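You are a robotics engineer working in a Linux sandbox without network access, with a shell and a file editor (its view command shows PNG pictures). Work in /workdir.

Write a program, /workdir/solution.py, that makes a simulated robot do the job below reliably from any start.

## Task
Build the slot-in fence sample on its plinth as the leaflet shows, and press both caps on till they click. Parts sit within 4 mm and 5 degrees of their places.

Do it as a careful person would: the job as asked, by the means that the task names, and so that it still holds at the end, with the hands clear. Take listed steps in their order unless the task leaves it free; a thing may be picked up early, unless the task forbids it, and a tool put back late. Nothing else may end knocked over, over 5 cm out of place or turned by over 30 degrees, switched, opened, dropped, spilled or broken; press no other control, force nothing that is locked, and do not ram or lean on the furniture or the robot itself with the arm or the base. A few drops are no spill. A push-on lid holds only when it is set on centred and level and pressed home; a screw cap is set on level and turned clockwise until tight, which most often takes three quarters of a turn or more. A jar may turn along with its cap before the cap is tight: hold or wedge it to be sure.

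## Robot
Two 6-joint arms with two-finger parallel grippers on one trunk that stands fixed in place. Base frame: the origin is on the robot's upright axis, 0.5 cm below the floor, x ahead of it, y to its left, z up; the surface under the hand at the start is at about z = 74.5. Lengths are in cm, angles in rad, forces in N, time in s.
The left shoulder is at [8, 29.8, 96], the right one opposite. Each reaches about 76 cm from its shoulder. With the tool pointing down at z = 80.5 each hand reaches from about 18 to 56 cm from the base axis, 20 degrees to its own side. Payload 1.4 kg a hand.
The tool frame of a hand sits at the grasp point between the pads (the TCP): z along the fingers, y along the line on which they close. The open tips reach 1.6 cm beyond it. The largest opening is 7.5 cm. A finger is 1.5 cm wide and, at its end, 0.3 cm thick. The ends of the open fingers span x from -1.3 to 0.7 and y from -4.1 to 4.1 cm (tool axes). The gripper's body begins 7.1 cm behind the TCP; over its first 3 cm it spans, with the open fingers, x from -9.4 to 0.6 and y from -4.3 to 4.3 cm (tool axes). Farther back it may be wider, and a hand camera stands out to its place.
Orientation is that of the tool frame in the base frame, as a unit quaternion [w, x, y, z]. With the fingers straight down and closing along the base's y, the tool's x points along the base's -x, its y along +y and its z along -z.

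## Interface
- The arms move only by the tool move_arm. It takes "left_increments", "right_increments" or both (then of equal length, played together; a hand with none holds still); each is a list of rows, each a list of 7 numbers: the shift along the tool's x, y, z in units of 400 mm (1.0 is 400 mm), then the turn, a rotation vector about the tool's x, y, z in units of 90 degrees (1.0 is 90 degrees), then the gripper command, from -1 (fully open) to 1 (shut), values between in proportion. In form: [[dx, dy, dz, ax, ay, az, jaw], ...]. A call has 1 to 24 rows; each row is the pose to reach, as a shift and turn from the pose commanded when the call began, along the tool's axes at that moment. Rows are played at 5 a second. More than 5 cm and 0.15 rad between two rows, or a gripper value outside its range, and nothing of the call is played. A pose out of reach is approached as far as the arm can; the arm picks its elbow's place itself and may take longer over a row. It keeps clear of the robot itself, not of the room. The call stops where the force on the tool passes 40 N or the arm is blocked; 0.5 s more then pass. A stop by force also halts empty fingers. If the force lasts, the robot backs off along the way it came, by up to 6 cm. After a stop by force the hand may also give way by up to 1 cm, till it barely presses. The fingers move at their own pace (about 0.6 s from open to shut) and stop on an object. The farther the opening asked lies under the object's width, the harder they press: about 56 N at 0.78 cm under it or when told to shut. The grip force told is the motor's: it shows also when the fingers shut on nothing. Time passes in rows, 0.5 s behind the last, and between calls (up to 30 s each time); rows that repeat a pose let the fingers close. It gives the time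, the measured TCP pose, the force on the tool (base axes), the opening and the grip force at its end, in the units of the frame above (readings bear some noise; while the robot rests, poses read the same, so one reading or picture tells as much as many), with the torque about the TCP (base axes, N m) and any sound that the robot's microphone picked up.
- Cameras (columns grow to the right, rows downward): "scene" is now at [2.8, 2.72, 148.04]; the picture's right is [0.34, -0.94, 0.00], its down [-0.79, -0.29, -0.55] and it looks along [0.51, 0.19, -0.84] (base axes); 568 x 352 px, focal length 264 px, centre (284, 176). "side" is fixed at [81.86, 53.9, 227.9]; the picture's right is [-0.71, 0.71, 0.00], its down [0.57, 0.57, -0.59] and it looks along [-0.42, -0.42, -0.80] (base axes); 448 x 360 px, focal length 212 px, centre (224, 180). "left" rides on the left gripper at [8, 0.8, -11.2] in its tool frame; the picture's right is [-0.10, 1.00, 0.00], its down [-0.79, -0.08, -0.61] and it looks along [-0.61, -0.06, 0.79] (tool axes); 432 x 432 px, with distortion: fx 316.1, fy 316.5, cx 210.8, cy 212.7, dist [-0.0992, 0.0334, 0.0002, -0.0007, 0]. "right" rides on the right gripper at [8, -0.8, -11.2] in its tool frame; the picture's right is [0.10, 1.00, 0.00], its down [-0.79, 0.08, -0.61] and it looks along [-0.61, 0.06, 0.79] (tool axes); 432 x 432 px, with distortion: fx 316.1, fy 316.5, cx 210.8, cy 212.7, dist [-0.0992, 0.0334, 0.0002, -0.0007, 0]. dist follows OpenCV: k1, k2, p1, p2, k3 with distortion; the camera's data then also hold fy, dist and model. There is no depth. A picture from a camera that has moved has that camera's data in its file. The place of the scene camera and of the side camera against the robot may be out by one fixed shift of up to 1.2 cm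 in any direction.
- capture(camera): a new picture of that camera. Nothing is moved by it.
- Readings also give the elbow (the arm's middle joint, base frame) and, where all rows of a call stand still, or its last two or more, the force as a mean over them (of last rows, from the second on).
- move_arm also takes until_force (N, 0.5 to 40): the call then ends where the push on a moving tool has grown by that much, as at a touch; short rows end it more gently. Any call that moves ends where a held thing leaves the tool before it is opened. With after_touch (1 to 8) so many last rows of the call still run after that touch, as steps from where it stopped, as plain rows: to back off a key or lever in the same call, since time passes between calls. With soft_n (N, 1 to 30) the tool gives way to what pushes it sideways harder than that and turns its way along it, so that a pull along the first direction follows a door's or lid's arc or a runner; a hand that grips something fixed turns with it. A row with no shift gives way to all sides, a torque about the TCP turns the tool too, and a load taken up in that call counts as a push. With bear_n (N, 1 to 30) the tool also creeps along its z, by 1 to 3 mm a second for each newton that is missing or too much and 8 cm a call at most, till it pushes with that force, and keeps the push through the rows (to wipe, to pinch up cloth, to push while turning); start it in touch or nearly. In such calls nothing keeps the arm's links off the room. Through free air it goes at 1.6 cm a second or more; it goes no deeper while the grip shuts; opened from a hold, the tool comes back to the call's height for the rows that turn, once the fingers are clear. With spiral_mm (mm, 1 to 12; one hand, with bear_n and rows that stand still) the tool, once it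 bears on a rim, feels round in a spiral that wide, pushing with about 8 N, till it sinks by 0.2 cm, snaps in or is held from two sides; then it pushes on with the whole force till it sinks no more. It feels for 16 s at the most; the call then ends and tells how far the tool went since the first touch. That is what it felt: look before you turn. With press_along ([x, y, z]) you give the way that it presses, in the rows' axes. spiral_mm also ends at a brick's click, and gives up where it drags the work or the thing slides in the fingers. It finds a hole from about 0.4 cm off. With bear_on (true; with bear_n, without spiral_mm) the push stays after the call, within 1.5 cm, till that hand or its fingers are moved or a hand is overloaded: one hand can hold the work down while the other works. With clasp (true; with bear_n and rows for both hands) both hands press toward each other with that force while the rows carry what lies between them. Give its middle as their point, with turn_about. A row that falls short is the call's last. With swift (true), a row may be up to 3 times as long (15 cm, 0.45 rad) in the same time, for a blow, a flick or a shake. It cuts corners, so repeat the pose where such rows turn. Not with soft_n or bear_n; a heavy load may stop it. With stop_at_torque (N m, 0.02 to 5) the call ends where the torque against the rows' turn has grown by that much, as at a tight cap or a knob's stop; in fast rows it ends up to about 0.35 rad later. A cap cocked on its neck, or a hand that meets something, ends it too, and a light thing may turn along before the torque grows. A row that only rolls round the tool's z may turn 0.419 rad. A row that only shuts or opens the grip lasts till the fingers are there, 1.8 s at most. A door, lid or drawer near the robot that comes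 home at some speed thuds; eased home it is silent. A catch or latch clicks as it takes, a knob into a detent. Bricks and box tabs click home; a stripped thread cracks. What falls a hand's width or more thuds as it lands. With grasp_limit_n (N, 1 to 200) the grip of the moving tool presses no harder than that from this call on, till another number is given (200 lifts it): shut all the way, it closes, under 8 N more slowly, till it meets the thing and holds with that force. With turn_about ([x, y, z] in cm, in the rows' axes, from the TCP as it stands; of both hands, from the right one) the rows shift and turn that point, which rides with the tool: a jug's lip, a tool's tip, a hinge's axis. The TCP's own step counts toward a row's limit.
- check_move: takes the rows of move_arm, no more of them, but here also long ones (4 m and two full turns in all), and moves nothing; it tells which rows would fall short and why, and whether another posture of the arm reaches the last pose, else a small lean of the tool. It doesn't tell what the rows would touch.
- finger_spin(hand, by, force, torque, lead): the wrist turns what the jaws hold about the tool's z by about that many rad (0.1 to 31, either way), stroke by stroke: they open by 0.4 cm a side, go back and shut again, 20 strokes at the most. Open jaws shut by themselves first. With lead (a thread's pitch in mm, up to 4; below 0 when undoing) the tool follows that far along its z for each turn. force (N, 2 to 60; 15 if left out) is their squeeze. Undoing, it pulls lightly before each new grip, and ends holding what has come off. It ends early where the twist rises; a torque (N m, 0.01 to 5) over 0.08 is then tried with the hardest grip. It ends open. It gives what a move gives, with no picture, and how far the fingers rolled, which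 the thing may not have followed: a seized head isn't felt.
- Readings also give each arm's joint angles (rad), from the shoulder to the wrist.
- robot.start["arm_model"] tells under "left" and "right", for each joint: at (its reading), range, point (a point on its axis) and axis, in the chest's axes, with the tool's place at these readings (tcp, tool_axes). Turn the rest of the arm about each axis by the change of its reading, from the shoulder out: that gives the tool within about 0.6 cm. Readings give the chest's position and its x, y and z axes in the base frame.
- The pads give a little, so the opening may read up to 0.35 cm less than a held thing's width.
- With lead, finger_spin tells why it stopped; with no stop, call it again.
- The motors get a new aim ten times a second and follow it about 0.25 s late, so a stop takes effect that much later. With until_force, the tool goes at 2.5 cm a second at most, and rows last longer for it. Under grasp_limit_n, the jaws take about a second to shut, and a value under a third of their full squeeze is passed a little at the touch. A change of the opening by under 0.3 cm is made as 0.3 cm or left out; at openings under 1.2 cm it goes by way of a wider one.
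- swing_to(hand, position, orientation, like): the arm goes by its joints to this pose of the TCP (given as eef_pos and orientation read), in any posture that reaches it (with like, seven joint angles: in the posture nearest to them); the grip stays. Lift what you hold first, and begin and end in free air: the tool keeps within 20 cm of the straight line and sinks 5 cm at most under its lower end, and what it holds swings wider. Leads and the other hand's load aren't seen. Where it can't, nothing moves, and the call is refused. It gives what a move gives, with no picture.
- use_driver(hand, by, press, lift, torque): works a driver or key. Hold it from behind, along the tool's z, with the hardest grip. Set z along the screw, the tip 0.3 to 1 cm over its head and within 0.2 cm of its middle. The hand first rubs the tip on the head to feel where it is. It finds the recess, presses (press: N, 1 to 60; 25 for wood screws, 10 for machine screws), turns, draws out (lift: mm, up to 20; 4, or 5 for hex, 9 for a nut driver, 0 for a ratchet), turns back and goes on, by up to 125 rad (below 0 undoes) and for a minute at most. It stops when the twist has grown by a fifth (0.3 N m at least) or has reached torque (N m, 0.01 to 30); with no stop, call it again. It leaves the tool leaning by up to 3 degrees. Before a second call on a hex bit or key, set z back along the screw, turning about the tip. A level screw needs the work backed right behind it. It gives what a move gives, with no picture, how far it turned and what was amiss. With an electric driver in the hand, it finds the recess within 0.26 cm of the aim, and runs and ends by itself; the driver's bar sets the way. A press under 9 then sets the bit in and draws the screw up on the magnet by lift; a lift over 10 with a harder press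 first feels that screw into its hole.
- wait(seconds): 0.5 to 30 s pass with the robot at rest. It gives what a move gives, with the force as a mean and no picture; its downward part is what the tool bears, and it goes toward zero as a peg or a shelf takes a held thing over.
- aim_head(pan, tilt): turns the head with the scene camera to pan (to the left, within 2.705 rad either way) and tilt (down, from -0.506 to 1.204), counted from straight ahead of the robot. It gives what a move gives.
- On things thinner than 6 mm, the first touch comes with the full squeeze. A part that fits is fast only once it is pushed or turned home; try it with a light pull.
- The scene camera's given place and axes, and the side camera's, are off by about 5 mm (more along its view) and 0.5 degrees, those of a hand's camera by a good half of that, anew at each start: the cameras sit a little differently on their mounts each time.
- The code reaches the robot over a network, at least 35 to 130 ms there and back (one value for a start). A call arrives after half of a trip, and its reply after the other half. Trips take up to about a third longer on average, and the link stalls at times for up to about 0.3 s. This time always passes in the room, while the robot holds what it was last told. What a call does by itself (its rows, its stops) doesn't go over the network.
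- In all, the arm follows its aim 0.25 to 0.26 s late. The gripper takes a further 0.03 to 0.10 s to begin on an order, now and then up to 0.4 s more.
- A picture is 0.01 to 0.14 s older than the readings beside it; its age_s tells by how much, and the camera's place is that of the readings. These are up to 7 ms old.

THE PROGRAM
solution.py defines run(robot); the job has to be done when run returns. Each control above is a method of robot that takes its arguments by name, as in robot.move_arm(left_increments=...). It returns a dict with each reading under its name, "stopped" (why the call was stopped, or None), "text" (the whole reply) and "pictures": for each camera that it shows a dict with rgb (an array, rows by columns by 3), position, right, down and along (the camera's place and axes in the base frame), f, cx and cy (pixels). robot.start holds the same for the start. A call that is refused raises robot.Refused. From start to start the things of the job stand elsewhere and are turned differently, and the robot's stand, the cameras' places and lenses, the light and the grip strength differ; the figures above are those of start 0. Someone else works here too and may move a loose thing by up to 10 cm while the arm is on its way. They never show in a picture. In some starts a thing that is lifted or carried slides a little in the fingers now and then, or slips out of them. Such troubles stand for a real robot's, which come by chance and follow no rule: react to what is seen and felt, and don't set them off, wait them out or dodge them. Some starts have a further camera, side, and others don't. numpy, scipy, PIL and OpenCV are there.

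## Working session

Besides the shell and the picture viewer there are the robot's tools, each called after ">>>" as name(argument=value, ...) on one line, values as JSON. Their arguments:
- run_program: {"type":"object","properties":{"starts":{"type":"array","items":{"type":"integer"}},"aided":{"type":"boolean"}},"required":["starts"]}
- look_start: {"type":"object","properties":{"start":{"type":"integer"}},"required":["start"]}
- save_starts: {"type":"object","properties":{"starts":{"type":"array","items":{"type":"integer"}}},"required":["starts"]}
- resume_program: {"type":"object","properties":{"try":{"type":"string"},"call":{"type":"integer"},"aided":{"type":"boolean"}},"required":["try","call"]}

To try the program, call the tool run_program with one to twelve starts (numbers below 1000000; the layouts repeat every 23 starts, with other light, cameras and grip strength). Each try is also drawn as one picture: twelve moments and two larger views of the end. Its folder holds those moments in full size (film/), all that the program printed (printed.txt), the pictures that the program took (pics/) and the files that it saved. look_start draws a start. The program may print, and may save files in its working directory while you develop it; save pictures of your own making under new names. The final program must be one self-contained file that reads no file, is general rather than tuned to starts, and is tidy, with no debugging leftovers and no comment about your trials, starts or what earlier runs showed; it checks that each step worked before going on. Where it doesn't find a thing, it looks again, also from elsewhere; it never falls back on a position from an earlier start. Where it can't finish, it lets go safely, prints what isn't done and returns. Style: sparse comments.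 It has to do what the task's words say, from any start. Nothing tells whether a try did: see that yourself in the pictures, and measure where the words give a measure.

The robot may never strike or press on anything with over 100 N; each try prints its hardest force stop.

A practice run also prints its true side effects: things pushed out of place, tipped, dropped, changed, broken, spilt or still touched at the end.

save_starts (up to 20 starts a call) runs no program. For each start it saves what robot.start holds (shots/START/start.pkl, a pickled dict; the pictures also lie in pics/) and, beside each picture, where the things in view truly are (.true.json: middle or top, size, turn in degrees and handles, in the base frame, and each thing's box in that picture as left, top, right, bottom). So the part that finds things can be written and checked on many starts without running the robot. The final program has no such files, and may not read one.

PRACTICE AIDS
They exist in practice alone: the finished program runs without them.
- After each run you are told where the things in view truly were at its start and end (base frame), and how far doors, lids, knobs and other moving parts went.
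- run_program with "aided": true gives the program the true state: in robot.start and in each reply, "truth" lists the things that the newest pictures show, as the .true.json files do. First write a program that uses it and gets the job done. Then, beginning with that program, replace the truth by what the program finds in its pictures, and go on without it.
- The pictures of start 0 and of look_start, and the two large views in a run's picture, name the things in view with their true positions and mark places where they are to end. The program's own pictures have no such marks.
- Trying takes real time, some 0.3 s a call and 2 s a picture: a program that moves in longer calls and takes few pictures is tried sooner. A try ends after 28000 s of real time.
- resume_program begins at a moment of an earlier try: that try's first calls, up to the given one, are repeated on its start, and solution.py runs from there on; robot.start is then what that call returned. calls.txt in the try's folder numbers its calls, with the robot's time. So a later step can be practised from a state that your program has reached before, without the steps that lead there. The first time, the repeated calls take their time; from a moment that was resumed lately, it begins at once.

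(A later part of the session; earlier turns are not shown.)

```bash
cd /workdir && cat src/d_motion.py
```

```text
# ---------------------------------------------------------------- moving

STIFFNESS = np.array([80., 80., 80., 10., 10., 10.])
FRICTION = np.array([.004, .007, .007, .009, .008, .006])
LOCAL_LAG = np.array([.0015, .002, .002, .004, .002, .002])
WEIGHTS = {'post': 2.4, 'rail': 1., 'larch': .6, 'teal': .6, 'cap': .4}
LEVERS = np.array([1., 1., .8, .5, .4, .3])
SHAKE = np.linspace([2.2, 2., -2., 3., 3., 3.], [.9, .9, -.9, 1., 1., 1.], 14) * (-1) ** np.arange(14)[:, None]


class Trouble(Exception):
    """A step did not go as it should."""


def read_pose(reply, hand):
    w, x, y, z = reply[hand + '_orientation']
    return pose(reply[hand + '_eef_pos'], Rotation.from_quat([x, y, z, w]).as_matrix())


def in_steps(hand, postures, step, swing):
    """Fills in postures between the given ones, so that the tool moves and turns by no more than this in a step."""
    out = []
    for a, b in zip(postures, postures[1:]):
        for n in itertools.count(1):
            T = tool_at(hand, np.linspace(a, b, n + 1))
            moved, turned = gap(T[:-1], T[1:])
            if moved.max() <= step and turned.max() <= swing:
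                break
        out += list(np.linspace(a, b, n + 1)[1:])
    return np.array(out)


def part_balls(thing, T, size):
    half = thing.shape.half * size
    radius = np.sort(half)[:2].mean() if thing.kind != 'cap' else half[2]
    centres = grid(*[np.linspace(-max(h - radius, 0), max(h - radius, 0), int(np.ceil(h / radius * 1.3 - .6))) for h in half])
    return np.c_[apply(T, centres), np.full(len(centres), radius * 1.15)]


def laden_balls(world, hand):
    balls, held = hand_balls(hand, world.opening[hand] if world.held(hand) else FULL_OPEN), world.held(hand)
    return np.r_[balls, part_balls(held, world.local(held), world.size)] if held else balls


class Space:
    """The room that one arm has among all that is known; `others` are postures of the other arm to keep clear of."""

    def __init__(self, world, hand, others=(), skip=(), balls=None):
        self.hand, self.table = hand, world.table
        self.balls = laden_balls(world, hand) if balls is None else balls
        self.boxes = world.fixtures + [box for t in world.known() if t not in skip and t.on not in SIDE for box in world.boxes(t)]
        self.others = [arm_balls(OTHER[hand], q, laden_balls(world, OTHER[hand])) for q in others]

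    def clearance(self, q, floor=0.):
        centres, radii = arm_balls(self.hand, q, self.balls)
        d = centres[..., 2] - self.table + floor
        for T, half in self.boxes:
            d = np.minimum(d, box_distance(centres, T, half))
        for other in self.others:
            d = np.minimum(d, ball_distance(centres, *other) - .5)
        return (d - radii).min(-1)

    def route(self, start, goal, margin, rng):
        """Postures that lead from start to goal, found by growing a tree from either end; None if there are none."""
        ends = np.array([start, goal])
        allowed = self.clearance(ends) - .1

        def free(a, b):
            Q = np.linspace(a, b, 2 + int(norm((b - a) * LEVERS) / .025))
            need = np.minimum(margin, (allowed + 4 * norm((Q[:, None] - ends) * LEVERS, axis=-1)).min(1))
            solved, room = solve(self.hand, tool_at(self.hand, Q))
            return (room > -.02).all() and abs(solved - Q).max() < .01 and (self.clearance(Q) > need).all()

        def grow(tree, target, limit):
            way = min(tree, key=lambda way: norm((way[-1] - target) * LEVERS))
            q = way[-1] + (target - way[-1]) * min(1, limit / (norm((target - way[-1]) * LEVERS) + 1e-9))
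            if free(way[-1], q):
                tree.append(way + [q])
                return tree[-1]

        if free(start, goal):
            return [start, goal]
        trees = [[start]], [[goal]]
        for k in range(900):
            target = ends[rng.integers(2)] + rng.normal(0, rng.choice([.15, .4, .8]), 6)
            near = grow(trees[k % 2], target.clip(LIMITS[:, 0] + .05, LIMITS[:, 1] - .05), .3)
            far = near and grow(trees[1 - k % 2], near[-1], 9.)
            if far:
                way = (far + near[-2::-1]) if k % 2 else (near + far[-2::-1])
                short = way[:1]
                while len(way) > 1:
                    way = way[next(j for j in range(len(way) - 1, 0, -1) if j == 1 or free(way[0], way[j])):]
                    short.append(way[0])
                return short
        return None


class Lag:
    """Learns how far each joint stays behind its command, through friction, its own weight and the load's."""

    def __init__(self):
        ones, weights = np.ones(6), np.array(list(WEIGHTS.values()))
        self.x = np.r_[np.tile(np.r_[FRICTION, .05 * ones, 0 * ones, 0 * ones], 2), weights]
        self.P = np.diag(np.r_[np.tile(np.r_[.4 * FRICTION, .04 * ones, .03 * ones, .001 * ones], 2), .1 * weights + .4] ** 2)

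    def terms(self, hand, q, way, load):
        A, first, sag = np.zeros((6, len(self.x))), 24 * (hand == 'right'), weight_torques(hand, q) / STIFFNESS
        A[:, first:first + 24] = np.hstack([np.diag(way), np.diag(way * abs(sag)), np.diag(sag), np.eye(6)])
        if load:
            A[:, 48 + list(WEIGHTS).index(load[0])] = torques(hand, q, [(6, load[1], UP)]) / STIFFNESS
        return A

    def expect(self, *case):
        return self.terms(*case) @ self.x

    def forget(self, hand):
        """Drops what held only near the posture that the arm is leaving."""
        local = np.arange(18, 24) + 24 * (hand == 'right')
        self.x[local] = self.P[local] = self.P[:, local] = 0
        self.P[local, local] = LOCAL_LAG ** 2

    def learn(self, lag, noise, joints, *case):
        A = self.terms(*case)[joints]
        miss, S = lag[joints] - A @ self.x, A @ self.P @ A.T
        S += np.diag(np.maximum(noise ** 2, miss ** 2 / 4 - S.diagonal()))
        K = self.P @ A.T @ inv(S)
        self.x, self.P = self.x + K @ miss, self.P - K @ A @ self.P


class Body:
    """Moves the arms to true poses, allowing for their errors and for their soft, sticking joints."""

    def __init__(self, robot, world):
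        self.robot, self.world, self.rng, self.lag = robot, world, np.random.default_rng(0), Lag()
        self.take(robot.start)
        self.aim, self.unsure = dict(world.q), set(SIDE)
        self.jaw, self.way = {hand: -1. for hand in SIDE}, {hand: np.zeros(6) for hand in SIDE}

    def take(self, reply):
        self.reply = reply
        for hand in SIDE:
            self.world.moved(hand, np.delete(reply[hand + '_joint angles'], 2))
            self.world.opening[hand] = reply[hand + '_opening']

    def load(self, hand):
        held = self.world.held(hand)
        return held and (held.kind, self.world.local(held)[:3, 3])

    def anchor(self, hand):
        """Rows count from the commanded pose, which is not told. Commanding a pose outright makes it known."""
        q = self.world.q[hand]
        T = tool_at(hand, q)
        try:
            self.take(self.robot.swing_to(hand=hand, position=T[:3, 3].tolist(), like=np.insert(q, 2, 0).tolist(),
                                          orientation=np.roll(Rotation.from_matrix(T[:3, :3]).as_quat(), 1).tolist()))
        except self.robot.Refused:
            return
        self.aim[hand] = q
        self.unsure.discard(hand)

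    def play(self, hand, aims, **options):
        """Commands these postures row by row."""
        aims = in_steps(hand, [self.aim[hand], *aims], 4.8, .14)
        for first in range(0, len(aims), 24):
            part = aims[first:first + 24]
            D = inv(tool_at(hand, self.aim[hand])) @ tool_at(hand, part)
            rows = np.c_[D[:, :3, 3] / 40, rotvec(D[:, :3, :3]) / QUARTER, np.full(len(D), self.jaw[hand])]
            self.take(self.robot.move_arm(**{hand + '_increments': rows.tolist()}, **options))
            self.aim[hand] = part[-1]
            if self.reply['stopped'] or any(hand + ' hand' in key for key in self.reply):
                self.aim[hand] = self.world.q[hand]
                self.unsure.add(hand)
                raise Trouble(f'the {hand} arm was stopped: ' + (self.reply['stopped'] or 'out of reach'))

    def follow(self, hand, postures, free=True, push=None, **options):
        """Goes through true postures, aiming each joint beyond its goal by its lag, and by what a push (N) takes."""
        w, load, aims = self.world, self.load(hand), []
        at, way, run = w.posture(hand), self.way[hand], np.zeros(6)
        for k, q in enumerate(postures):
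            step = np.where(abs(q - at) > .002, q - at, 0)
            run = np.where(step * run < 0, step, run + step)
            way, at = np.where(step, np.sign(step), way), at + step
            error = w.joint_error(hand, q) + w.get((hand, 'backlash')) * np.where(run, way - w.way[hand], 0)
            aims.append(q - error + self.lag.expect(hand, q, way, load))
            if push is not None:
                aims[-1] += torques(hand, q, [(6, load[1] if load else TIP * UP, push[k])]) / STIFFNESS
        self.way[hand] = way
        self.play(hand, aims + aims[-1:], **options)
        if free and abs(run).max() > .015:
            self.lag.learn(self.aim[hand] - w.q[hand], .0045, abs(run) > .015, hand, at, way, load)

    def straight(self, hand, poses, step):
        poses, path = [self.world.frame(hand), *poses], []
        for A, B in zip(poses, poses[1:]):
            far, turned = gap(A, B)
            path += list(between(A, B, 1 + int(max(far, turned * 16) / step)))
        Q, room = solve(hand, np.array(path))
        if room.min() < -.02:
            raise Trouble('a straight move is out of reach')
        return Q

    def line(self, hand, *poses, step=1.5, **options):
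        self.follow(hand, self.straight(hand, poses, step), **options)

    def settle(self, hand, T, free=True):
        """Goes to a pose close by with a fading shake, which leaves each joint in the middle of its friction."""
        w, q, load, still = self.world, self.straight(hand, [T], 9.)[-1], self.load(hand), np.zeros(6)
        rest = self.lag.expect(hand, q, still, load)
        friction = np.maximum(self.lag.expect(hand, q, still + 1, load) - rest, FRICTION / 2)
        aim = q - w.joint_error(hand, q) + rest
        self.way[hand] = still
        self.play(hand, [*(aim + SHAKE * friction), aim])
        if free:
            self.lag.learn(aim - w.q[hand], .0014, still == 0, hand, q, still, load)

    def travel(self, hand, goal, space, margin):
        """Goes round all that is in the way. False if no way is found."""
        way = space.route(self.world.posture(hand), goal, margin, self.rng)
        if way is None:
            return False
        if hand in self.unsure:
            self.anchor(hand)
        self.lag.forget(hand)
        step = 3. if self.world.held(hand) else 4.
        legs = [in_steps(hand, leg, step, step / 30) for leg in zip(way, way[1:])]
        self.follow(hand, np.concatenate([np.r_[leg, leg[-1:]] for leg in legs]))
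        return True

    def spread(self, hand, width):
        """Sets the opening for the moves to come."""
        self.jaw[hand] = float(np.clip(1 - 2 * width / FULL_OPEN, -1, 1))

    def grip(self, hand, width, **options):
        self.spread(hand, width)
        self.play(hand, [self.aim[hand]] * 2, **options)
        return self.world.opening[hand]
```

```bash
cd /workdir && cat src/e_skill.py
```

```text
# ---------------------------------------------------------------- looking, picking up and handing over

PARKED = {'left': np.array([-1.4, -.2, 1.7, 1.2, QUARTER, 0]), 'right': np.array([-1.1, -.2, 1.7, 1.2, QUARTER, 0])}
LYING_DOUBT = np.array([.25, .25, .01, .001, .001, .03])
HELD_DOUBT = np.array([.15, .02, .15, .004, .02, .004])
SPARE = 1.8


def grips(kind, size):
    """All the ways to hold a part: tool poses in its frame, their costs, and its width between the fingers."""
    half, out = SHAPES[kind].half * size, []
    for close, enter, free in itertools.permutations(range(3)):
        if kind == 'cap' and enter == 2:
            ways = grid([1], range(-180, 180, 10), (-1.2, 0, 1.2))
        elif kind != 'cap' and free == half.argmax():
            ways = grid((1, -1), range(-50, 51, 10), (-6, -4, -2, 0, 2, 4, 6) if kind != 'post' else (0, 3, 6, 8))
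        else:
            continue
        for (side, lean, along), flip in itertools.product(ways, (1, -1)):
            z, y = -side * np.eye(3)[enter], flip * np.eye(3)[close]
            pinch = along * size * np.eye(3)[free] + (half[enter] - (.7 if kind == 'cap' else .8)) * z
            T = pose(pinch, np.c_[np.cross(y, z), y, z] @ turn(1, deg(lean))) @ pose([-.15, 0, .45 - TIP])
            cost = .3 * abs(apply(T, .7 * UP)[free]) if kind == 'cap' else .05 * abs(along) + (lean / 70) ** 2
            out.append((T, cost, 2 * half[close]))
    poses, costs, widths = map(np.array, zip(*out))
    body = hand_balls('left', 0.)[FINGER_BALLS:]
    clear = (box_distance(apply(poses, body[:, :3]), np.eye(4), half) - body[:, 3]).min(1) > 1.2
    return poses[clear], costs[clear], widths[clear]


class Worker:
    def __init__(self, robot):
        self.robot, self.rng = robot, np.random.default_rng(0)
        self.world = w = World(table=74.)
        self.body = Body(robot, w)
        for hand in SIDE:
            w.mount[hand] = inv(read_pose(robot.start, hand)) @ View(w, hand, robot.start['pictures'][hand]).given

    def picture(self, camera):
        return View(self.world, camera, self.robot.capture(camera=camera)['pictures'][camera])

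    def look(self, camera, *things):
        """Takes a picture and fits the fence and these parts to it. Tells for each part what came of it."""
        w, view = self.world, self.picture(camera)
        for thing in [w.plinth] + [t for t in w.known('post') if t.on == 'plinth']:
            if thing not in things:
                view.fit(thing, least=30)
        return [view.fit(thing) for thing in things]

    def go(self, hand, T, margin=2.5):
        """Travels to a tool pose or a posture. The other arm makes way if it has to and holds nothing."""
        w, other = self.world, OTHER[hand]
        q, room = w.reach(hand, T) if np.ndim(T) == 2 else (T, 1)
        if room < -.02:
            raise Trouble('out of reach')
        if not self.body.travel(hand, q, Space(w, hand, [w.posture(other)]), margin):
            raise Trouble('no free way')

    def park(self, *hands):
        for hand in hands:
            if norm(self.world.posture(hand) - PARKED[hand]) > .2:
                self.go(hand, PARKED[hand])

    def make_way(self, hand, postures):
        """Moves this arm toward its parking place till it is well clear of these postures of the other arm."""
        w = self.world
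        way = np.linspace(w.posture(hand), PARKED[hand], 12)
        postures = [*np.linspace(w.posture(OTHER[hand]), postures[0], 4)[1:-1], *postures]
        clear = (Space(w, hand, postures, skip=w.things).clearance(way, 9.) > 3.5) & (Space(w, hand).clearance(way) > 1.5)
        if not clear[0]:
            self.go(hand, way[clear.argmax()] if clear.any() else PARKED[hand])

    def viewpoints(self, hand, points, side, distance, spread=.3, margin=2.5, bonus=None, own=(), others=()):
        """Postures from which the hand's camera sees the points, best first; `side` points from them to the camera."""
        w, rng, n = self.world, self.rng, 9000
        away = unit(unit(side) + spread * rng.normal(size=(n, 3)) * rng.choice([1, 1, 2.2], (n, 1)))
        far = distance * np.exp(.2 * rng.normal(size=n))
        R = tool_axes(heading(-away), np.arccos(away[:, 2]), rng.uniform(-np.pi, np.pi, n))
        R = R @ rot([0, .3, 0] + rng.normal(size=(n, 3)) * [.25, .1, 0])
        tool = pose(points.mean(0) + far[:, None] * away - R @ w.mount[hand][:3, 3], R)
        Q, room = w.reach(hand, tool)
        p = apply(inv(tool @ w.mount[hand]), points)
        across, down = (p[..., k] / np.maximum(p[..., 2], 1) for k in (0, 1))
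        inside = (abs(across) < .58) & (down > -.58) & ((down < -.17) | (abs(across) < .17) & (down < .2))
        score = 3 * inside.mean(1) - norm(away - unit(side), axis=1) / spread / 3 - abs(np.log(far / distance))
        score += bonus(Q) if bonus else -.1 * norm((Q - w.posture(hand)) * LEVERS, axis=1)
        space, order = Space(w, hand, [w.posture(OTHER[hand]), *others]), []
        for some in np.array_split(np.argsort(-score)[room[np.argsort(-score)] > .06], 20):
            if len(order) < 40 and len(some):
                order += list(some[space.clearance(Q[some]) > margin][:40])
        screens = [(inv(w.place(t) @ pose(R=w.size * np.eye(3))), t.shape.solids) for t in w.known() if t not in own]
        screens += [(inv(T), solids) for T, solids in arm_solids(w, OTHER[hand])]
        for k in order:
            eye = apply(tool[k], w.mount[hand][:3, 3])
            hidden = np.any([crossed(apply(T, eye), apply(T, points), solids, .1) for T, solids in screens], 0)
            score[k] -= 3 * (hidden & inside[k]).mean()
        return Q[sorted(order, key=lambda k: -score[k])]

    def face(self, hand, points, side, distance, margin=2.5, **options):
        """Brings the hand's camera to where it sees the points."""
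        w = self.world
        self.body.spread(hand, FULL_OPEN)
        for q in self.viewpoints(hand, points, side, distance, margin=margin, **options)[:4]:
            if self.body.travel(hand, q, Space(w, hand, [w.posture(OTHER[hand])]), margin):
                return
        raise Trouble('no place to look from')

    def calibrate(self, hand):
        """Looks at the plinth from unlike postures, which tells the errors of the arm and of its camera."""
        w, used = self.world, []

        def unlike(Q):
            return min(len(used), 1) * .8 * norm(Q[:, None] - np.array(used or [Q[0]]), axis=-1).min(1).clip(max=1.3)

        for _ in range(11):
            points = apply(w.place(w.plinth), w.size * grid((-13, 0, 13), (-4, 4), [3]))
            side = unit(shoulder(hand) - points.mean(0)) + UP
            self.face(hand, points, side, 32, margin=3. if used else 5., spread=.6 if used else .2, bonus=unlike, own=[w.plinth])
            if self.look(hand, w.plinth)[0]:
                used.append(w.posture(hand))
            if len(used) == 7:
                return self.park(hand)
        raise Trouble('the plinth is not made out by the ' + hand + ' camera')

    def rate(self, hand, thing, holds, widths, course):
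        """What it costs to bring a part through these poses with each grip, the hand coming or going at the last."""
        w, tools = self.world, np.array(course)[:, None] @ holds
        Q, room = w.reach(hand, np.r_[tools, tools[-1:] @ pose(-5 * UP)])
        room, free = room.min(0), np.zeros(len(holds))
        for width in np.unique(widths):
            some, balls = (widths == width) & (room > .03), hand_balls(hand, width + SPARE)
            balls[:, 3] += np.clip(-.1 * balls[:, 2], 0, .5)
            space = Space(w, hand, skip=[thing], balls=balls)
            free[some] = np.where(space.clearance(Q[:, some]).min(0) > .02, space.clearance(Q[:, some], 1.).min(0), 0)
        return np.where(free > .2, 4 * np.maximum(.25 - room, 0) + np.maximum(1 - free, 0), np.inf)

    def meeting(self, thing, giver, holds, widths, first, final):
        """The cheapest hand-over: its cost, the two grips, and where the part is held for it."""
        w, rng, taker, n = self.world, self.rng, OTHER[giver], 2500
        pairs = grid(*[np.argsort(cost)[:min(70, np.isfinite(cost).sum())] for cost in (first, final)]).astype(int).reshape(-1, 2)
        best, tried = (np.inf,), 0
        for a, b in sorted(pairs, key=lambda pair: first[pair[0]] + final[pair[1]]):
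            if first[a] + final[b] > best[0] or tried > 40:
                break
            A, B = hand_balls(giver, widths[a] + SPARE), hand_balls(taker, widths[b] + SPARE)
            D = pose(grid([0], [0], (0, 2, 4, 0, 0))) @ inv(holds[a]) @ holds[b] @ pose(grid([0], [0], (0, 0, 0, -2, -4)))
            apart = (ball_distance(apply(D, B[:, :3]), A[:, :3], A[:, 3]) - B[:, 3]).min()
            if apart < .8:
                continue
            tried += 1
            T = w.place(w.plinth) @ pose(rng.uniform([-15, -26, 9], [30, -13, 22], (n, 3)), Rotation.random(n, rng).as_matrix())
            (Qa, room_a), (Qb, room_b) = (w.reach(hand, np.array([T @ holds[k], T @ holds[k] @ pose(-7 * UP)]))
                                          for hand, k in ((giver, a), (taker, b)))
            room = np.minimum(room_a, room_b).min(0)
            way = norm((Qa[0] - solve(giver, w.place(thing) @ holds[a])[0]) * LEVERS, axis=1)
            cost = first[a] + final[b] + max(1.5 - apart, 0) + 3 * np.maximum(.3 - room, 0) + .3 * way
            for k in [k for k in np.argsort(cost) if room[k] > .08 and cost[k] < best[0]][:12]:
                sides = ((giver, Qa, Qb, np.r_[A, part_balls(thing, inv(holds[a]), w.size)]), (taker, Qb, Qa, B))
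                bodies = [arm_balls(hand, Q[0, k], balls[FINGER_BALLS:len(B)]) for hand, Q, _, balls in sides]
                if min(Space(w, hand, skip=[thing], balls=balls).clearance(Q[:, k]).min() for hand, Q, _, balls in sides) > 2.5 \
                        and (ball_distance(bodies[0][0], *bodies[1]) - bodies[0][1]).min() > 1.5:
                    best = cost[k], a, b, T[k]
                    break
        return best

    def take(self, thing, hand, hold, width, back, tip=np.eye(4)):
        """Closes in on a part in stages, looking at each, and grips it. `tip` is how it tips as the fingers shut."""
        w, body = self.world, self.body
        doubt = HELD_DOUBT if thing.on in SIDE else LYING_DOUBT
        body.spread(hand, FULL_OPEN)
        for stage, distance in enumerate(back):
            T = w.place(thing) @ tip @ hold @ pose(-distance * UP)
            self.go(hand, T) if stage == 0 else body.line(hand, T, step=2.5)
            body.spread(hand, width + SPARE + 2 * abs(tip[1, 2]))
            w.loosen(thing, doubt, .6 * (stage == 0))
            if not self.look(hand, thing)[0]:
                raise Trouble(f'the {thing.kind} is not where it was')
        body.line(hand, w.place(thing) @ tip @ hold, step=1.)
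        at = inv(w.frame(hand)) @ w.place(thing) @ tip
        opening = body.grip(hand, 0)
        print('  took', thing.kind, hand, 'off', (hold @ at)[:3, 3], 'opening', opening, width)  # DEV
        if not -.5 < opening - width < .25:
            raise Trouble(f'the grip missed the {thing.kind}')
        k = abs(at[1, :3]).argmax()
        at = pose(R=rot(np.cross(at[:3, k] * np.sign(at[1, k]), Y))) @ at
        w.put(thing, hand, pose(at[:3, 3] * [1, 0, 1], at[:3, :3]), [.2, .08, .2, .01, .025, .01])

    def pick(self, thing, hand, hold, width, tip):
        w, T = self.world, self.world.place(thing) @ tip @ hold
        far = np.arange(5, 14)
        Q, room = w.reach(hand, T @ pose(-far[:, None] * UP))
        last = max(np.cumprod((room > .03) & (Space(w, hand, skip=[thing]).clearance(Q) > 1)).sum() - 1, 0)
        self.make_way(OTHER[hand], [Q[last], solve(hand, T)[0]])
        self.take(thing, hand, hold, width, (far[last], 5 if thing.kind == 'post' else 4), tip)
        self.body.line(hand, shifted(w.frame(hand), 4 * UP))

    def tool_for(self, thing, T):
        return T @ inv(self.world.local(thing))

    def hand_over(self, thing, T, hold, width):
        w, giver, taker = self.world, thing.on, OTHER[thing.on]
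        self.make_way(taker, [solve(giver, self.tool_for(thing, T))[0]])
        self.go(giver, self.tool_for(thing, T))
        self.take(thing, taker, hold, width, (7, 4))
        self.body.grip(giver, w.opening[giver] + SPARE)
        self.body.line(giver, w.frame(giver) @ pose(-7 * UP))

    def fetch(self, thing, courses):
        """Gets a part into a hand that can bring it along one of the courses."""
        w, T, plans = self.world, self.world.place(thing), []
        holds, costs, widths = grips(thing.kind, w.size)
        final = {hand: costs + np.min([self.rate(hand, thing, holds, widths, c) for c in courses], 0) for hand in SIDE}
        for angle in deg([0, 10, -10, 18, -18, 26, -26, 34, -34] if thing.kind in STACK else [0]):
            if min([plan[0] for plan in plans], default=np.inf) < 1.7 + 4 * abs(angle):
                break
            tip, shallow = pose(R=turn(0, angle)), holds @ pose(-3.2 * angle ** 2 * UP)
            tip[:3, 3] = T[2, :3] * ((abs((T @ tip)[2, :3]) - abs(T[2, :3])) @ thing.shape.half) * w.size
            for hand in SIDE:
                first = self.rate(hand, thing, shallow, widths + 2 * abs(tip[1, 2]), [shifted(T @ tip, 4 * UP), T @ tip])
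                first += costs + 4 * abs(angle)
                a = (first + final[hand]).argmin()
                plan = first[a] + final[hand][a], a, None, None
                if plan[0] > 2:
                    plan = min(plan, self.meeting(thing, hand, holds, widths, first + 1, final[OTHER[hand]]), key=lambda p: p[0])
                if plan[0] < np.inf:
                    plans.append((*plan, (hand, shallow[plan[1]], widths[plan[1]], tip)))
        if not plans:
            raise Trouble('no way to take it')
        cost, a, b, place, how = min(plans, key=lambda plan: plan[0])
        print('fetch', thing.kind, T[:3, 3], 'cost %.2f' % cost, how[0], 'tip %.0f' % np.degrees(np.arcsin(how[3][1, 2])), None if b is None else place[:3, 3])  # DEV
        self.pick(thing, *how)
        if b is not None:
            self.hand_over(thing, place, holds[b], widths[b])

    def best_course(self, thing, courses):
        w = self.world
        costs = [self.rate(thing.on, thing, inv(w.local(thing))[None], np.array([w.opening[thing.on] - 1]), c)[0] for c in courses]
        return int(np.argmin(costs))
```

```bash
cd /workdir && cat src/g_job.py src/z_dev.py src/x3.py
```

```text
# ---------------------------------------------------------------- the job

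POST_MIDDLE = SOCKET_FLOOR + POST_LENGTH / 2
HEIGHTS = np.array([BAR_THICK if kind == 'rail' else SLAT_HEIGHT for kind in STACK])
LEVELS = SOCKET_FLOOR + FOOT + np.cumsum(HEIGHTS) - HEIGHTS / 2
CAP_LEVEL = POST_TOP - CAP_DEPTH + CAP_HEIGHT / 2
# share of the tilt, sideways shift toward the wall that guides, depth
ENTRY = [(1, -.3, -.5), (1, -.3, .27), (1, -.3, .27), (1, .3, .36), (1, .3, .36), (.5, .35, .55), (0, .3, .85), (0, 0, 1.2)]


class Fitting:
    """A way into a close fit: tilted, so that one edge or corner dips in first, leans on its wall and guides the rest."""

    def __init__(self, world, kind, mouth, spin, low):
        self.world, self.kind, self.mouth, self.spin, self.low = world, kind, mouth, pose(R=spin), np.array([*low, 0.])

    def at(self, tilt=0., shift=0., depth=0.):
        half = (SHAPES[self.kind].half + BEVEL * (self.kind != 'cap')) * self.world.size
        corner, wall = self.low * half, self.low * (-1 if self.kind == 'cap' else 1)
        lean = rot(np.cross(UP, self.low) * tilt * deg(20 if self.kind in STACK else 8))
        return self.mouth() @ pose(corner + shift * wall - depth * UP, lean) @ pose(half * UP - corner) @ self.spin


class Builder(Worker):
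    def posts(self):
        return sorted([t for t in self.world.known('post') if t.on == 'plinth'], key=lambda t: t.scaled[0])

    def slot(self, level):
        """The pose midway between the posts at a height."""
        w = self.world
        a, b = (apply(w.place(post), w.size * (level - POST_MIDDLE) * UP) for post in self.posts())
        return pose((a + b) / 2, turn(2, heading(b - a)))

    def bring(self, thing, fittings, depths):
        """Fetches a part and holds it over its place. Gives the fitting chosen, and the arm's postures along it."""
        w = self.world
        courses = [[f.at(1, 0, -2.5)] + [f.at(depth=d) for d in depths] for f in fittings]
        if thing.on not in SIDE:
            self.fetch(thing, courses)
        k = self.best_course(thing, courses)
        ahead = [solve(thing.on, self.tool_for(thing, T))[0] for T in courses[k]]
        self.make_way(OTHER[thing.on], ahead)
        self.go(thing.on, ahead[0], 1.5)
        self.body.line(thing.on, self.tool_for(thing, fittings[k].at(1, -.3, -.8)))
        print('low', fittings[k].low, 'grip', thing.on, inv(w.local(thing))[:3, 2:].T.ravel())  # DEV
        return fittings[k], ahead

    def enter(self, thing, fitting, views, ahead):
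        """Lines a part up as the other hand's camera sees it, and eases it in. False if it stays on the rim."""
        w, hand, eye = self.world, thing.on, OTHER[thing.on]
        w.loosen(thing, HELD_DOUBT, .4)
        for post in self.posts():
            w.doubt(post.slot, [.03, .03, .001, .003, .003, .008])
        for points, side, distance in views:
            self.face(eye, apply(fitting.mouth(), points * w.size), fitting.mouth()[:3, :3] @ side, distance,
                      spread=.25, own=[thing, w.plinth, *self.posts()], others=ahead)
            if side is views[-1][1]:
                self.body.settle(hand, self.tool_for(thing, fitting.at(*ENTRY[0])))
            self.look(eye, thing)
        for _ in range(3):
            corners = thing.shape.half * w.size * grid((-1, 1), (-1, 1), [-1])
            miss = apply(w.place(thing), corners) - apply(fitting.at(*ENTRY[0]), corners)
            print('miss mm', 10 * (miss @ fitting.mouth()[:3, :3])[[0, 3]].ravel(), near(self, thing))  # DEV
            if abs(miss @ fitting.mouth()[:3, :3] / [.06, .12, .12]).max() < 1:
                break
            self.body.settle(hand, self.tool_for(thing, fitting.at(*ENTRY[0])))
        self.body.line(hand, *[self.tool_for(thing, fitting.at(*step)) for step in ENTRY[1:]], step=.6, free=False)
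        left = (inv(fitting.at(*ENTRY[-1])) @ w.place(thing))[2, 3]
        print('ENTERED' if left < .55 else 'HANGS', thing.kind, off(self, thing, fitting.at(*ENTRY[-1])), self.body.reply[hand + '_wrist_force'])  # DEV
        return left < .55

    def insert(self, thing, fittings, depths, views):
        for _ in range(3):
            fitting, ahead = self.bring(thing, fittings, depths)
            if self.enter(thing, fitting, views(SIDE[OTHER[thing.on]]), ahead):
                return fitting
            self.look(OTHER[thing.on], thing)  # DEV
            self.body.line(thing.on, shifted(self.world.frame(thing.on), 2 * UP))
        raise Trouble(f'the {thing.kind} does not go in')

    def set_post(self, end):
        w, body = self.world, self.body
        post = w.held('left') or w.held('right') or max([t for t in w.known('post') if t.on == 'table'], key=lambda t: end * (inv(w.place(w.plinth)) @ w.place(t))[0, 3])

        def mouth():
            return w.place(w.plinth) @ pose(w.size * np.array([end * SOCKET_X, 0, SOCKET_TOP]))

        def views(eye):
            points = grid((-2, 2), (-2, 2), (-2, 2, 6))
            return [(points, [-eye, -.4, .5], 21), (points, [0, -1, .5], 21)]

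        depth = w.size * (SOCKET_TOP - SOCKET_FLOOR)
        fittings = [Fitting(w, 'post', mouth, turn(2, spin), low) for spin in (0, np.pi) for low in grid((1, -1), (1, -1))]
        fitting, hand = self.insert(post, fittings, [depth], views), post.on
        body.line(hand, self.tool_for(post, fitting.at(depth=depth + .2)), step=.8, free=False)
        print('down', off(self, post, fitting.at(depth=depth)))  # DEV
        T = w.frame(hand)
        w.put(post, 'plinth', fitting.spin, [.05, .05, .03, .003, .003, .012], [end * SOCKET_X, 0, POST_MIDDLE])
        body.spread(hand, w.opening[hand] + SPARE)
        body.line(hand, T, T, T, T @ pose(-7 * UP))
        self.look(OTHER[hand], post)
        print('end', near(self, post))  # DEV

    def slide_in(self, level):
        w, body, kind = self.world, self.body, STACK[level]
        bar = w.held('left') or w.held('right') or min([t for t in w.known(kind) if t.on == 'table'], key=lambda t: w.place(t)[0, 3])

        def views(eye):
            return [(grid(-eye * np.array([7, 13]), (-2, 2), (-3, 3)), [-.2 * eye, -1, .6], 18),
                    (grid(-eye * np.array([12, 9, -9]), (-2, 2), (-2, 2)), [-eye, 0, .7], 27)]

        depth = w.size * (POST_TOP + HEIGHTS[level] / 2 - LEVELS[level])
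        fittings = [Fitting(w, kind, lambda: self.slot(POST_TOP), turn(2, spin), (0, low)) for spin in (0, np.pi) for low in (1, -1)]
        fitting, hand = self.insert(bar, fittings, np.linspace(0, depth - 2.2, 3), views), bar.on
        body.line(hand, self.tool_for(bar, shifted(self.slot(LEVELS[level]), 1.2 * UP) @ fitting.spin), step=1.1, free=False)
        print('down', off(self, bar, fitting.at(depth=depth - 1.2)), body.reply[hand + '_wrist_force'])  # DEV
        T = w.frame(hand)
        body.grip(hand, w.opening[hand] + .7)
        w.put(bar, 'plinth', fitting.spin, [.1, .07, .1, .02, .003, .004], LEVELS[level] * UP)
        body.line(hand, T @ pose(-6 * UP))
        self.look(hand, bar)
        print('end', off(self, bar, fitting.at(depth=depth)), near(self, bar), truths(self, 'post'))  # DEV

    def press_cap(self, end):
        w, body, post = self.world, self.body, self.posts()[end > 0]
        cap = w.held('left') or w.held('right') or max([t for t in w.known('cap') if t.on == 'table'], key=lambda t: end * (inv(w.place(w.plinth)) @ w.place(t))[0, 3])

        def mouth():
            return w.place(post) @ pose(w.size * POST_LENGTH / 2 * UP) @ inv(post.at)

        def views(eye):
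            points = grid((-2.5, 2.5), (-2.5, 2.5), (-4, 0, 2))
            return [(points, [-eye, -.2, .3], 17), (points, [0, -1, .3], 17)]

        fittings = [Fitting(w, 'cap', mouth, turn(2, k * QUARTER), low) for k in range(4) for low in grid((1, -1), (1, -1))]
        fitting, hand = self.insert(cap, fittings, [w.size * CAP_DEPTH], views), cap.on
        checkpoint(self, 'capon%d' % end)  # DEV
        T = self.tool_for(cap, fitting.at(depth=w.size * CAP_DEPTH))
        for force in (0, 5, 10, 15, 20, 25, 30):
            body.follow(hand, [solve(hand, T)[0]] * 3, free=False, push=-np.linspace(max(force - 5, 0), force, 4)[1:, None] * UP)
            text = body.reply['text'].split('head pan')[1]
            self.look(OTHER[hand], cap)
            print(force, off(self, cap, fitting.at()), near(self, cap), body.reply[hand + '_wrist_force'], text)  # DEV
        body.follow(hand, [solve(hand, T)[0]] * 6, free=False, push=-np.linspace(25, 0, 6)[:, None] * UP)
        body.follow(hand, [solve(hand, T)[0]] * 2, free=False, push=[1.5 * UP] * 2)
        self.look(OTHER[hand], cap)
        print('pull', off(self, cap, fitting.at()), near(self, cap), body.reply[hand + '_wrist_force'])  # DEV
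        w.put(cap, 'plinth', fitting.spin, [.15, .15, .1, .01, .01, .02], [end * SOCKET_X, 0, CAP_LEVEL])
        body.spread(hand, w.opening[hand] + SPARE)
        body.line(hand, T, T, T, T @ pose(-7 * UP))
        self.look(OTHER[hand], cap)
        print('end', off(self, cap, fitting.at()), near(self, cap), truths(self, 'post'), truths(self, 'plinth'))  # DEV
import pickle, copy, time, traceback
KIND={'fence plinth':'plinth','grooved post':'post','fence rail':'rail','larch slat':'larch','teal slat':'teal','pyramid cap':'cap'}
np.set_printoptions(precision=2,suppress=True,linewidth=220)
LOG=dict(looks=[],moves=[])
class Spy:
    def __init__(s,robot): s.r=robot; s.start=robot.start; s.Refused=robot.Refused; s.n=0; s.truth=[]
    def __getattr__(s,name):
        def call(**kw):
            r=getattr(s.r,name)(**kw); s.n+=1
            if r.get('truth'): s.truth=r['truth']
            odd={k:v for k,v in r.items() if ' hand' in k or 'sound' in k or 'hear' in k}
            if r.get('stopped') or odd: print('   !',s.n,r.get('stopped'),odd)
            return r
        return call
_match=View.match
def match(s,thing,edges,*args):
    s.last=None; ok=_match(s,thing,edges,*args); a=s.last
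    if a and hasattr(s,'fits'):
        s.fits.append((ok,{k:v for k,v in a.items() if k in('u','agree','found')})); s.notes.append('%s%s n%d s%.1f %.2f z%.0f'%('+' if (edges&thing.shape.ends).any() else '| '+thing.kind,'' if ok else '!',len(a['u']),a['sigma'],a['support'],a['z']))
    return ok
View.match=match
_picture=Worker.picture
def picture(s,camera):
    pic=s.robot.capture(camera=camera)['pictures'][camera]; v=View(s.world,camera,pic); v.fits=[]; v.notes=[]
    LOG['looks'].append(dict(n=s.robot.n,cam=camera,pic={**pic,'rgb':cv2.imencode('.jpg',pic['rgb'],[cv2.IMWRITE_JPEG_QUALITY,96,cv2.IMWRITE_JPEG_SAMPLING_FACTOR,cv2.IMWRITE_JPEG_SAMPLING_FACTOR_444])[1]},world=__import__('zlib').compress(pickle.dumps(state(s.world)),1),fits=v.fits,notes=v.notes,truth=s.robot.truth))
    return v
Worker.picture=picture
def state(w): return dict(x=w.x,L=np.linalg.cholesky(w.P+1e-14*np.eye(len(w.x))).astype(np.float32),q=w.q,way=w.way,opening=w.opening,mount=w.mount,fixtures=w.fixtures,things=[{k:v for k,v in t.__dict__.items() if k!='shape'} for t in w.things])
def restore(w,d):
    for k,v in d.items():
        if k!='things': setattr(w,k,v)
    w.P=w.L.astype(float)@w.L.T.astype(float)
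    for t,e in zip(w.things,d['things']): t.__dict__.update(e)
    return w
_look=Worker.look
def look(s,camera,*things):
    out=_look(s,camera,*things); print('  look',len(LOG['looks'])-1,'@',s.robot.n,camera[0],' '.join(LOG['looks'][-1]['notes'])); return out
Worker.look=look
_play=Body.play
def play(s,hand,aims,**kw):
    q0=s.world.q[hand]; a0=s.aim[hand]
    try: _play(s,hand,aims,**kw)
    finally: LOG['moves'].append(dict(n=s.robot.n,h=hand,q0=q0,a0=a0,aims=np.array(aims),q=s.world.q[hand],way=s.way[hand],F=s.reply[hand+'_wrist_force'],kw=kw,op=s.world.opening[hand],expect=s.lag.expect(hand,s.world.posture(hand),s.way[hand],s.load(hand)),clock=s.reply['clock']))
Body.play=play
def save(job):
    pickle.dump(LOG,open('log.pkl','wb'))
T0=time.time()
def checkpoint(job,name):
    b=job.body
    pickle.dump(dict(world=state(job.world),body=dict(aim=b.aim,jaw=b.jaw,way=b.way,unsure=b.unsure),lag=b.lag.__dict__,n=job.robot.n,name=name),open(name+'.pkl','wb')); print('CHECKPOINT',name,job.robot.n,'clock',b.reply['clock'],'real %.0f'%(time.time()-T0))
def resume(job):
    if 'SAVED' not in globals(): return None
    import base64,zlib
    d=pickle.loads(zlib.decompress(base64.b64decode(SAVED))); restore(job.world,d['world']); job.body.__dict__.update(d['body']); job.body.lag.__dict__.update(d['lag']); job.robot.n=d['n']
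    return d['name']
def from_truth(job):
    w=job.world; job.park('left','right'); job.picture('scene')
    for t in job.robot.truth:
        k=KIND.get(t['name'])
        if k: w.put_on_table([a for a in w.things if a.kind==k and not a.on][0],pose(t['centre'],turn(2,deg(t['yaw']))),.3,.02)
        if 'leaflet' in t['name']: w.fixtures.append((pose(t['centre'],turn(2,deg(t['yaw']))@turn(0,-.61))@pose([0,5,0]),np.array([t['size'][0]/2,5.3,t['size'][2]*.62])))
    job.look('scene',w.plinth)
def off(job,thing,T):
    D=inv(T)@job.world.place(thing); return 'off mm %s deg %s'%(10*D[:3,3],np.degrees(rotvec(D[:3,:3])))
def near(job,thing):
    p=job.world.place(thing)[:3,3]; c=[t for t in job.robot.truth if KIND.get(t['name'])==thing.kind]
    if not c: return ''
    t=min(c,key=lambda t:norm(p-t['centre'])); return 'true %s y%s t%s'%(t['centre'],t['yaw'],t['tilt'])
def truths(job,kind):
    return [(t['centre'],t['yaw'],t['tilt'],t['foot_top_z']) for t in job.robot.truth if KIND.get(t['name'])==kind]
def run(robot):
    spy=Spy(robot)
    if 'SAVED' in globals(): spy.start={**robot.start,'pictures':{h:dict(right=X,down=Y,along=UP,position=X,f=1,cx=0,cy=0,rgb=np.ones((9,9,3))) for h in SIDE}}
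    job=Builder(spy)
    try: experiment(job)
    except Exception: traceback.print_exc(file=__import__('sys').stdout)
    save(job)
def experiment(job):
    w,body=job.world,job.body
    if not resume(job):
        from_truth(job)
        for h in SIDE: job.calibrate(h)
        print('size',w.size,'table',w.table); checkpoint(job,'cal')
    for sx in (-1,1)[len(job.posts()):]:
        job.set_post(sx); checkpoint(job,'post%d'%sx)
    for level in range(sum(t.on=='plinth' and t.kind in STACK for t in w.things),7):
        job.slide_in(level); checkpoint(job,'bar%d'%level)
    for sx in (-1,1):
        job.press_cap(sx); checkpoint(job,'cap%d'%sx)
    print('lag',body.lag.x[:48].reshape(8,6)*1000,body.lag.x[48:])
```

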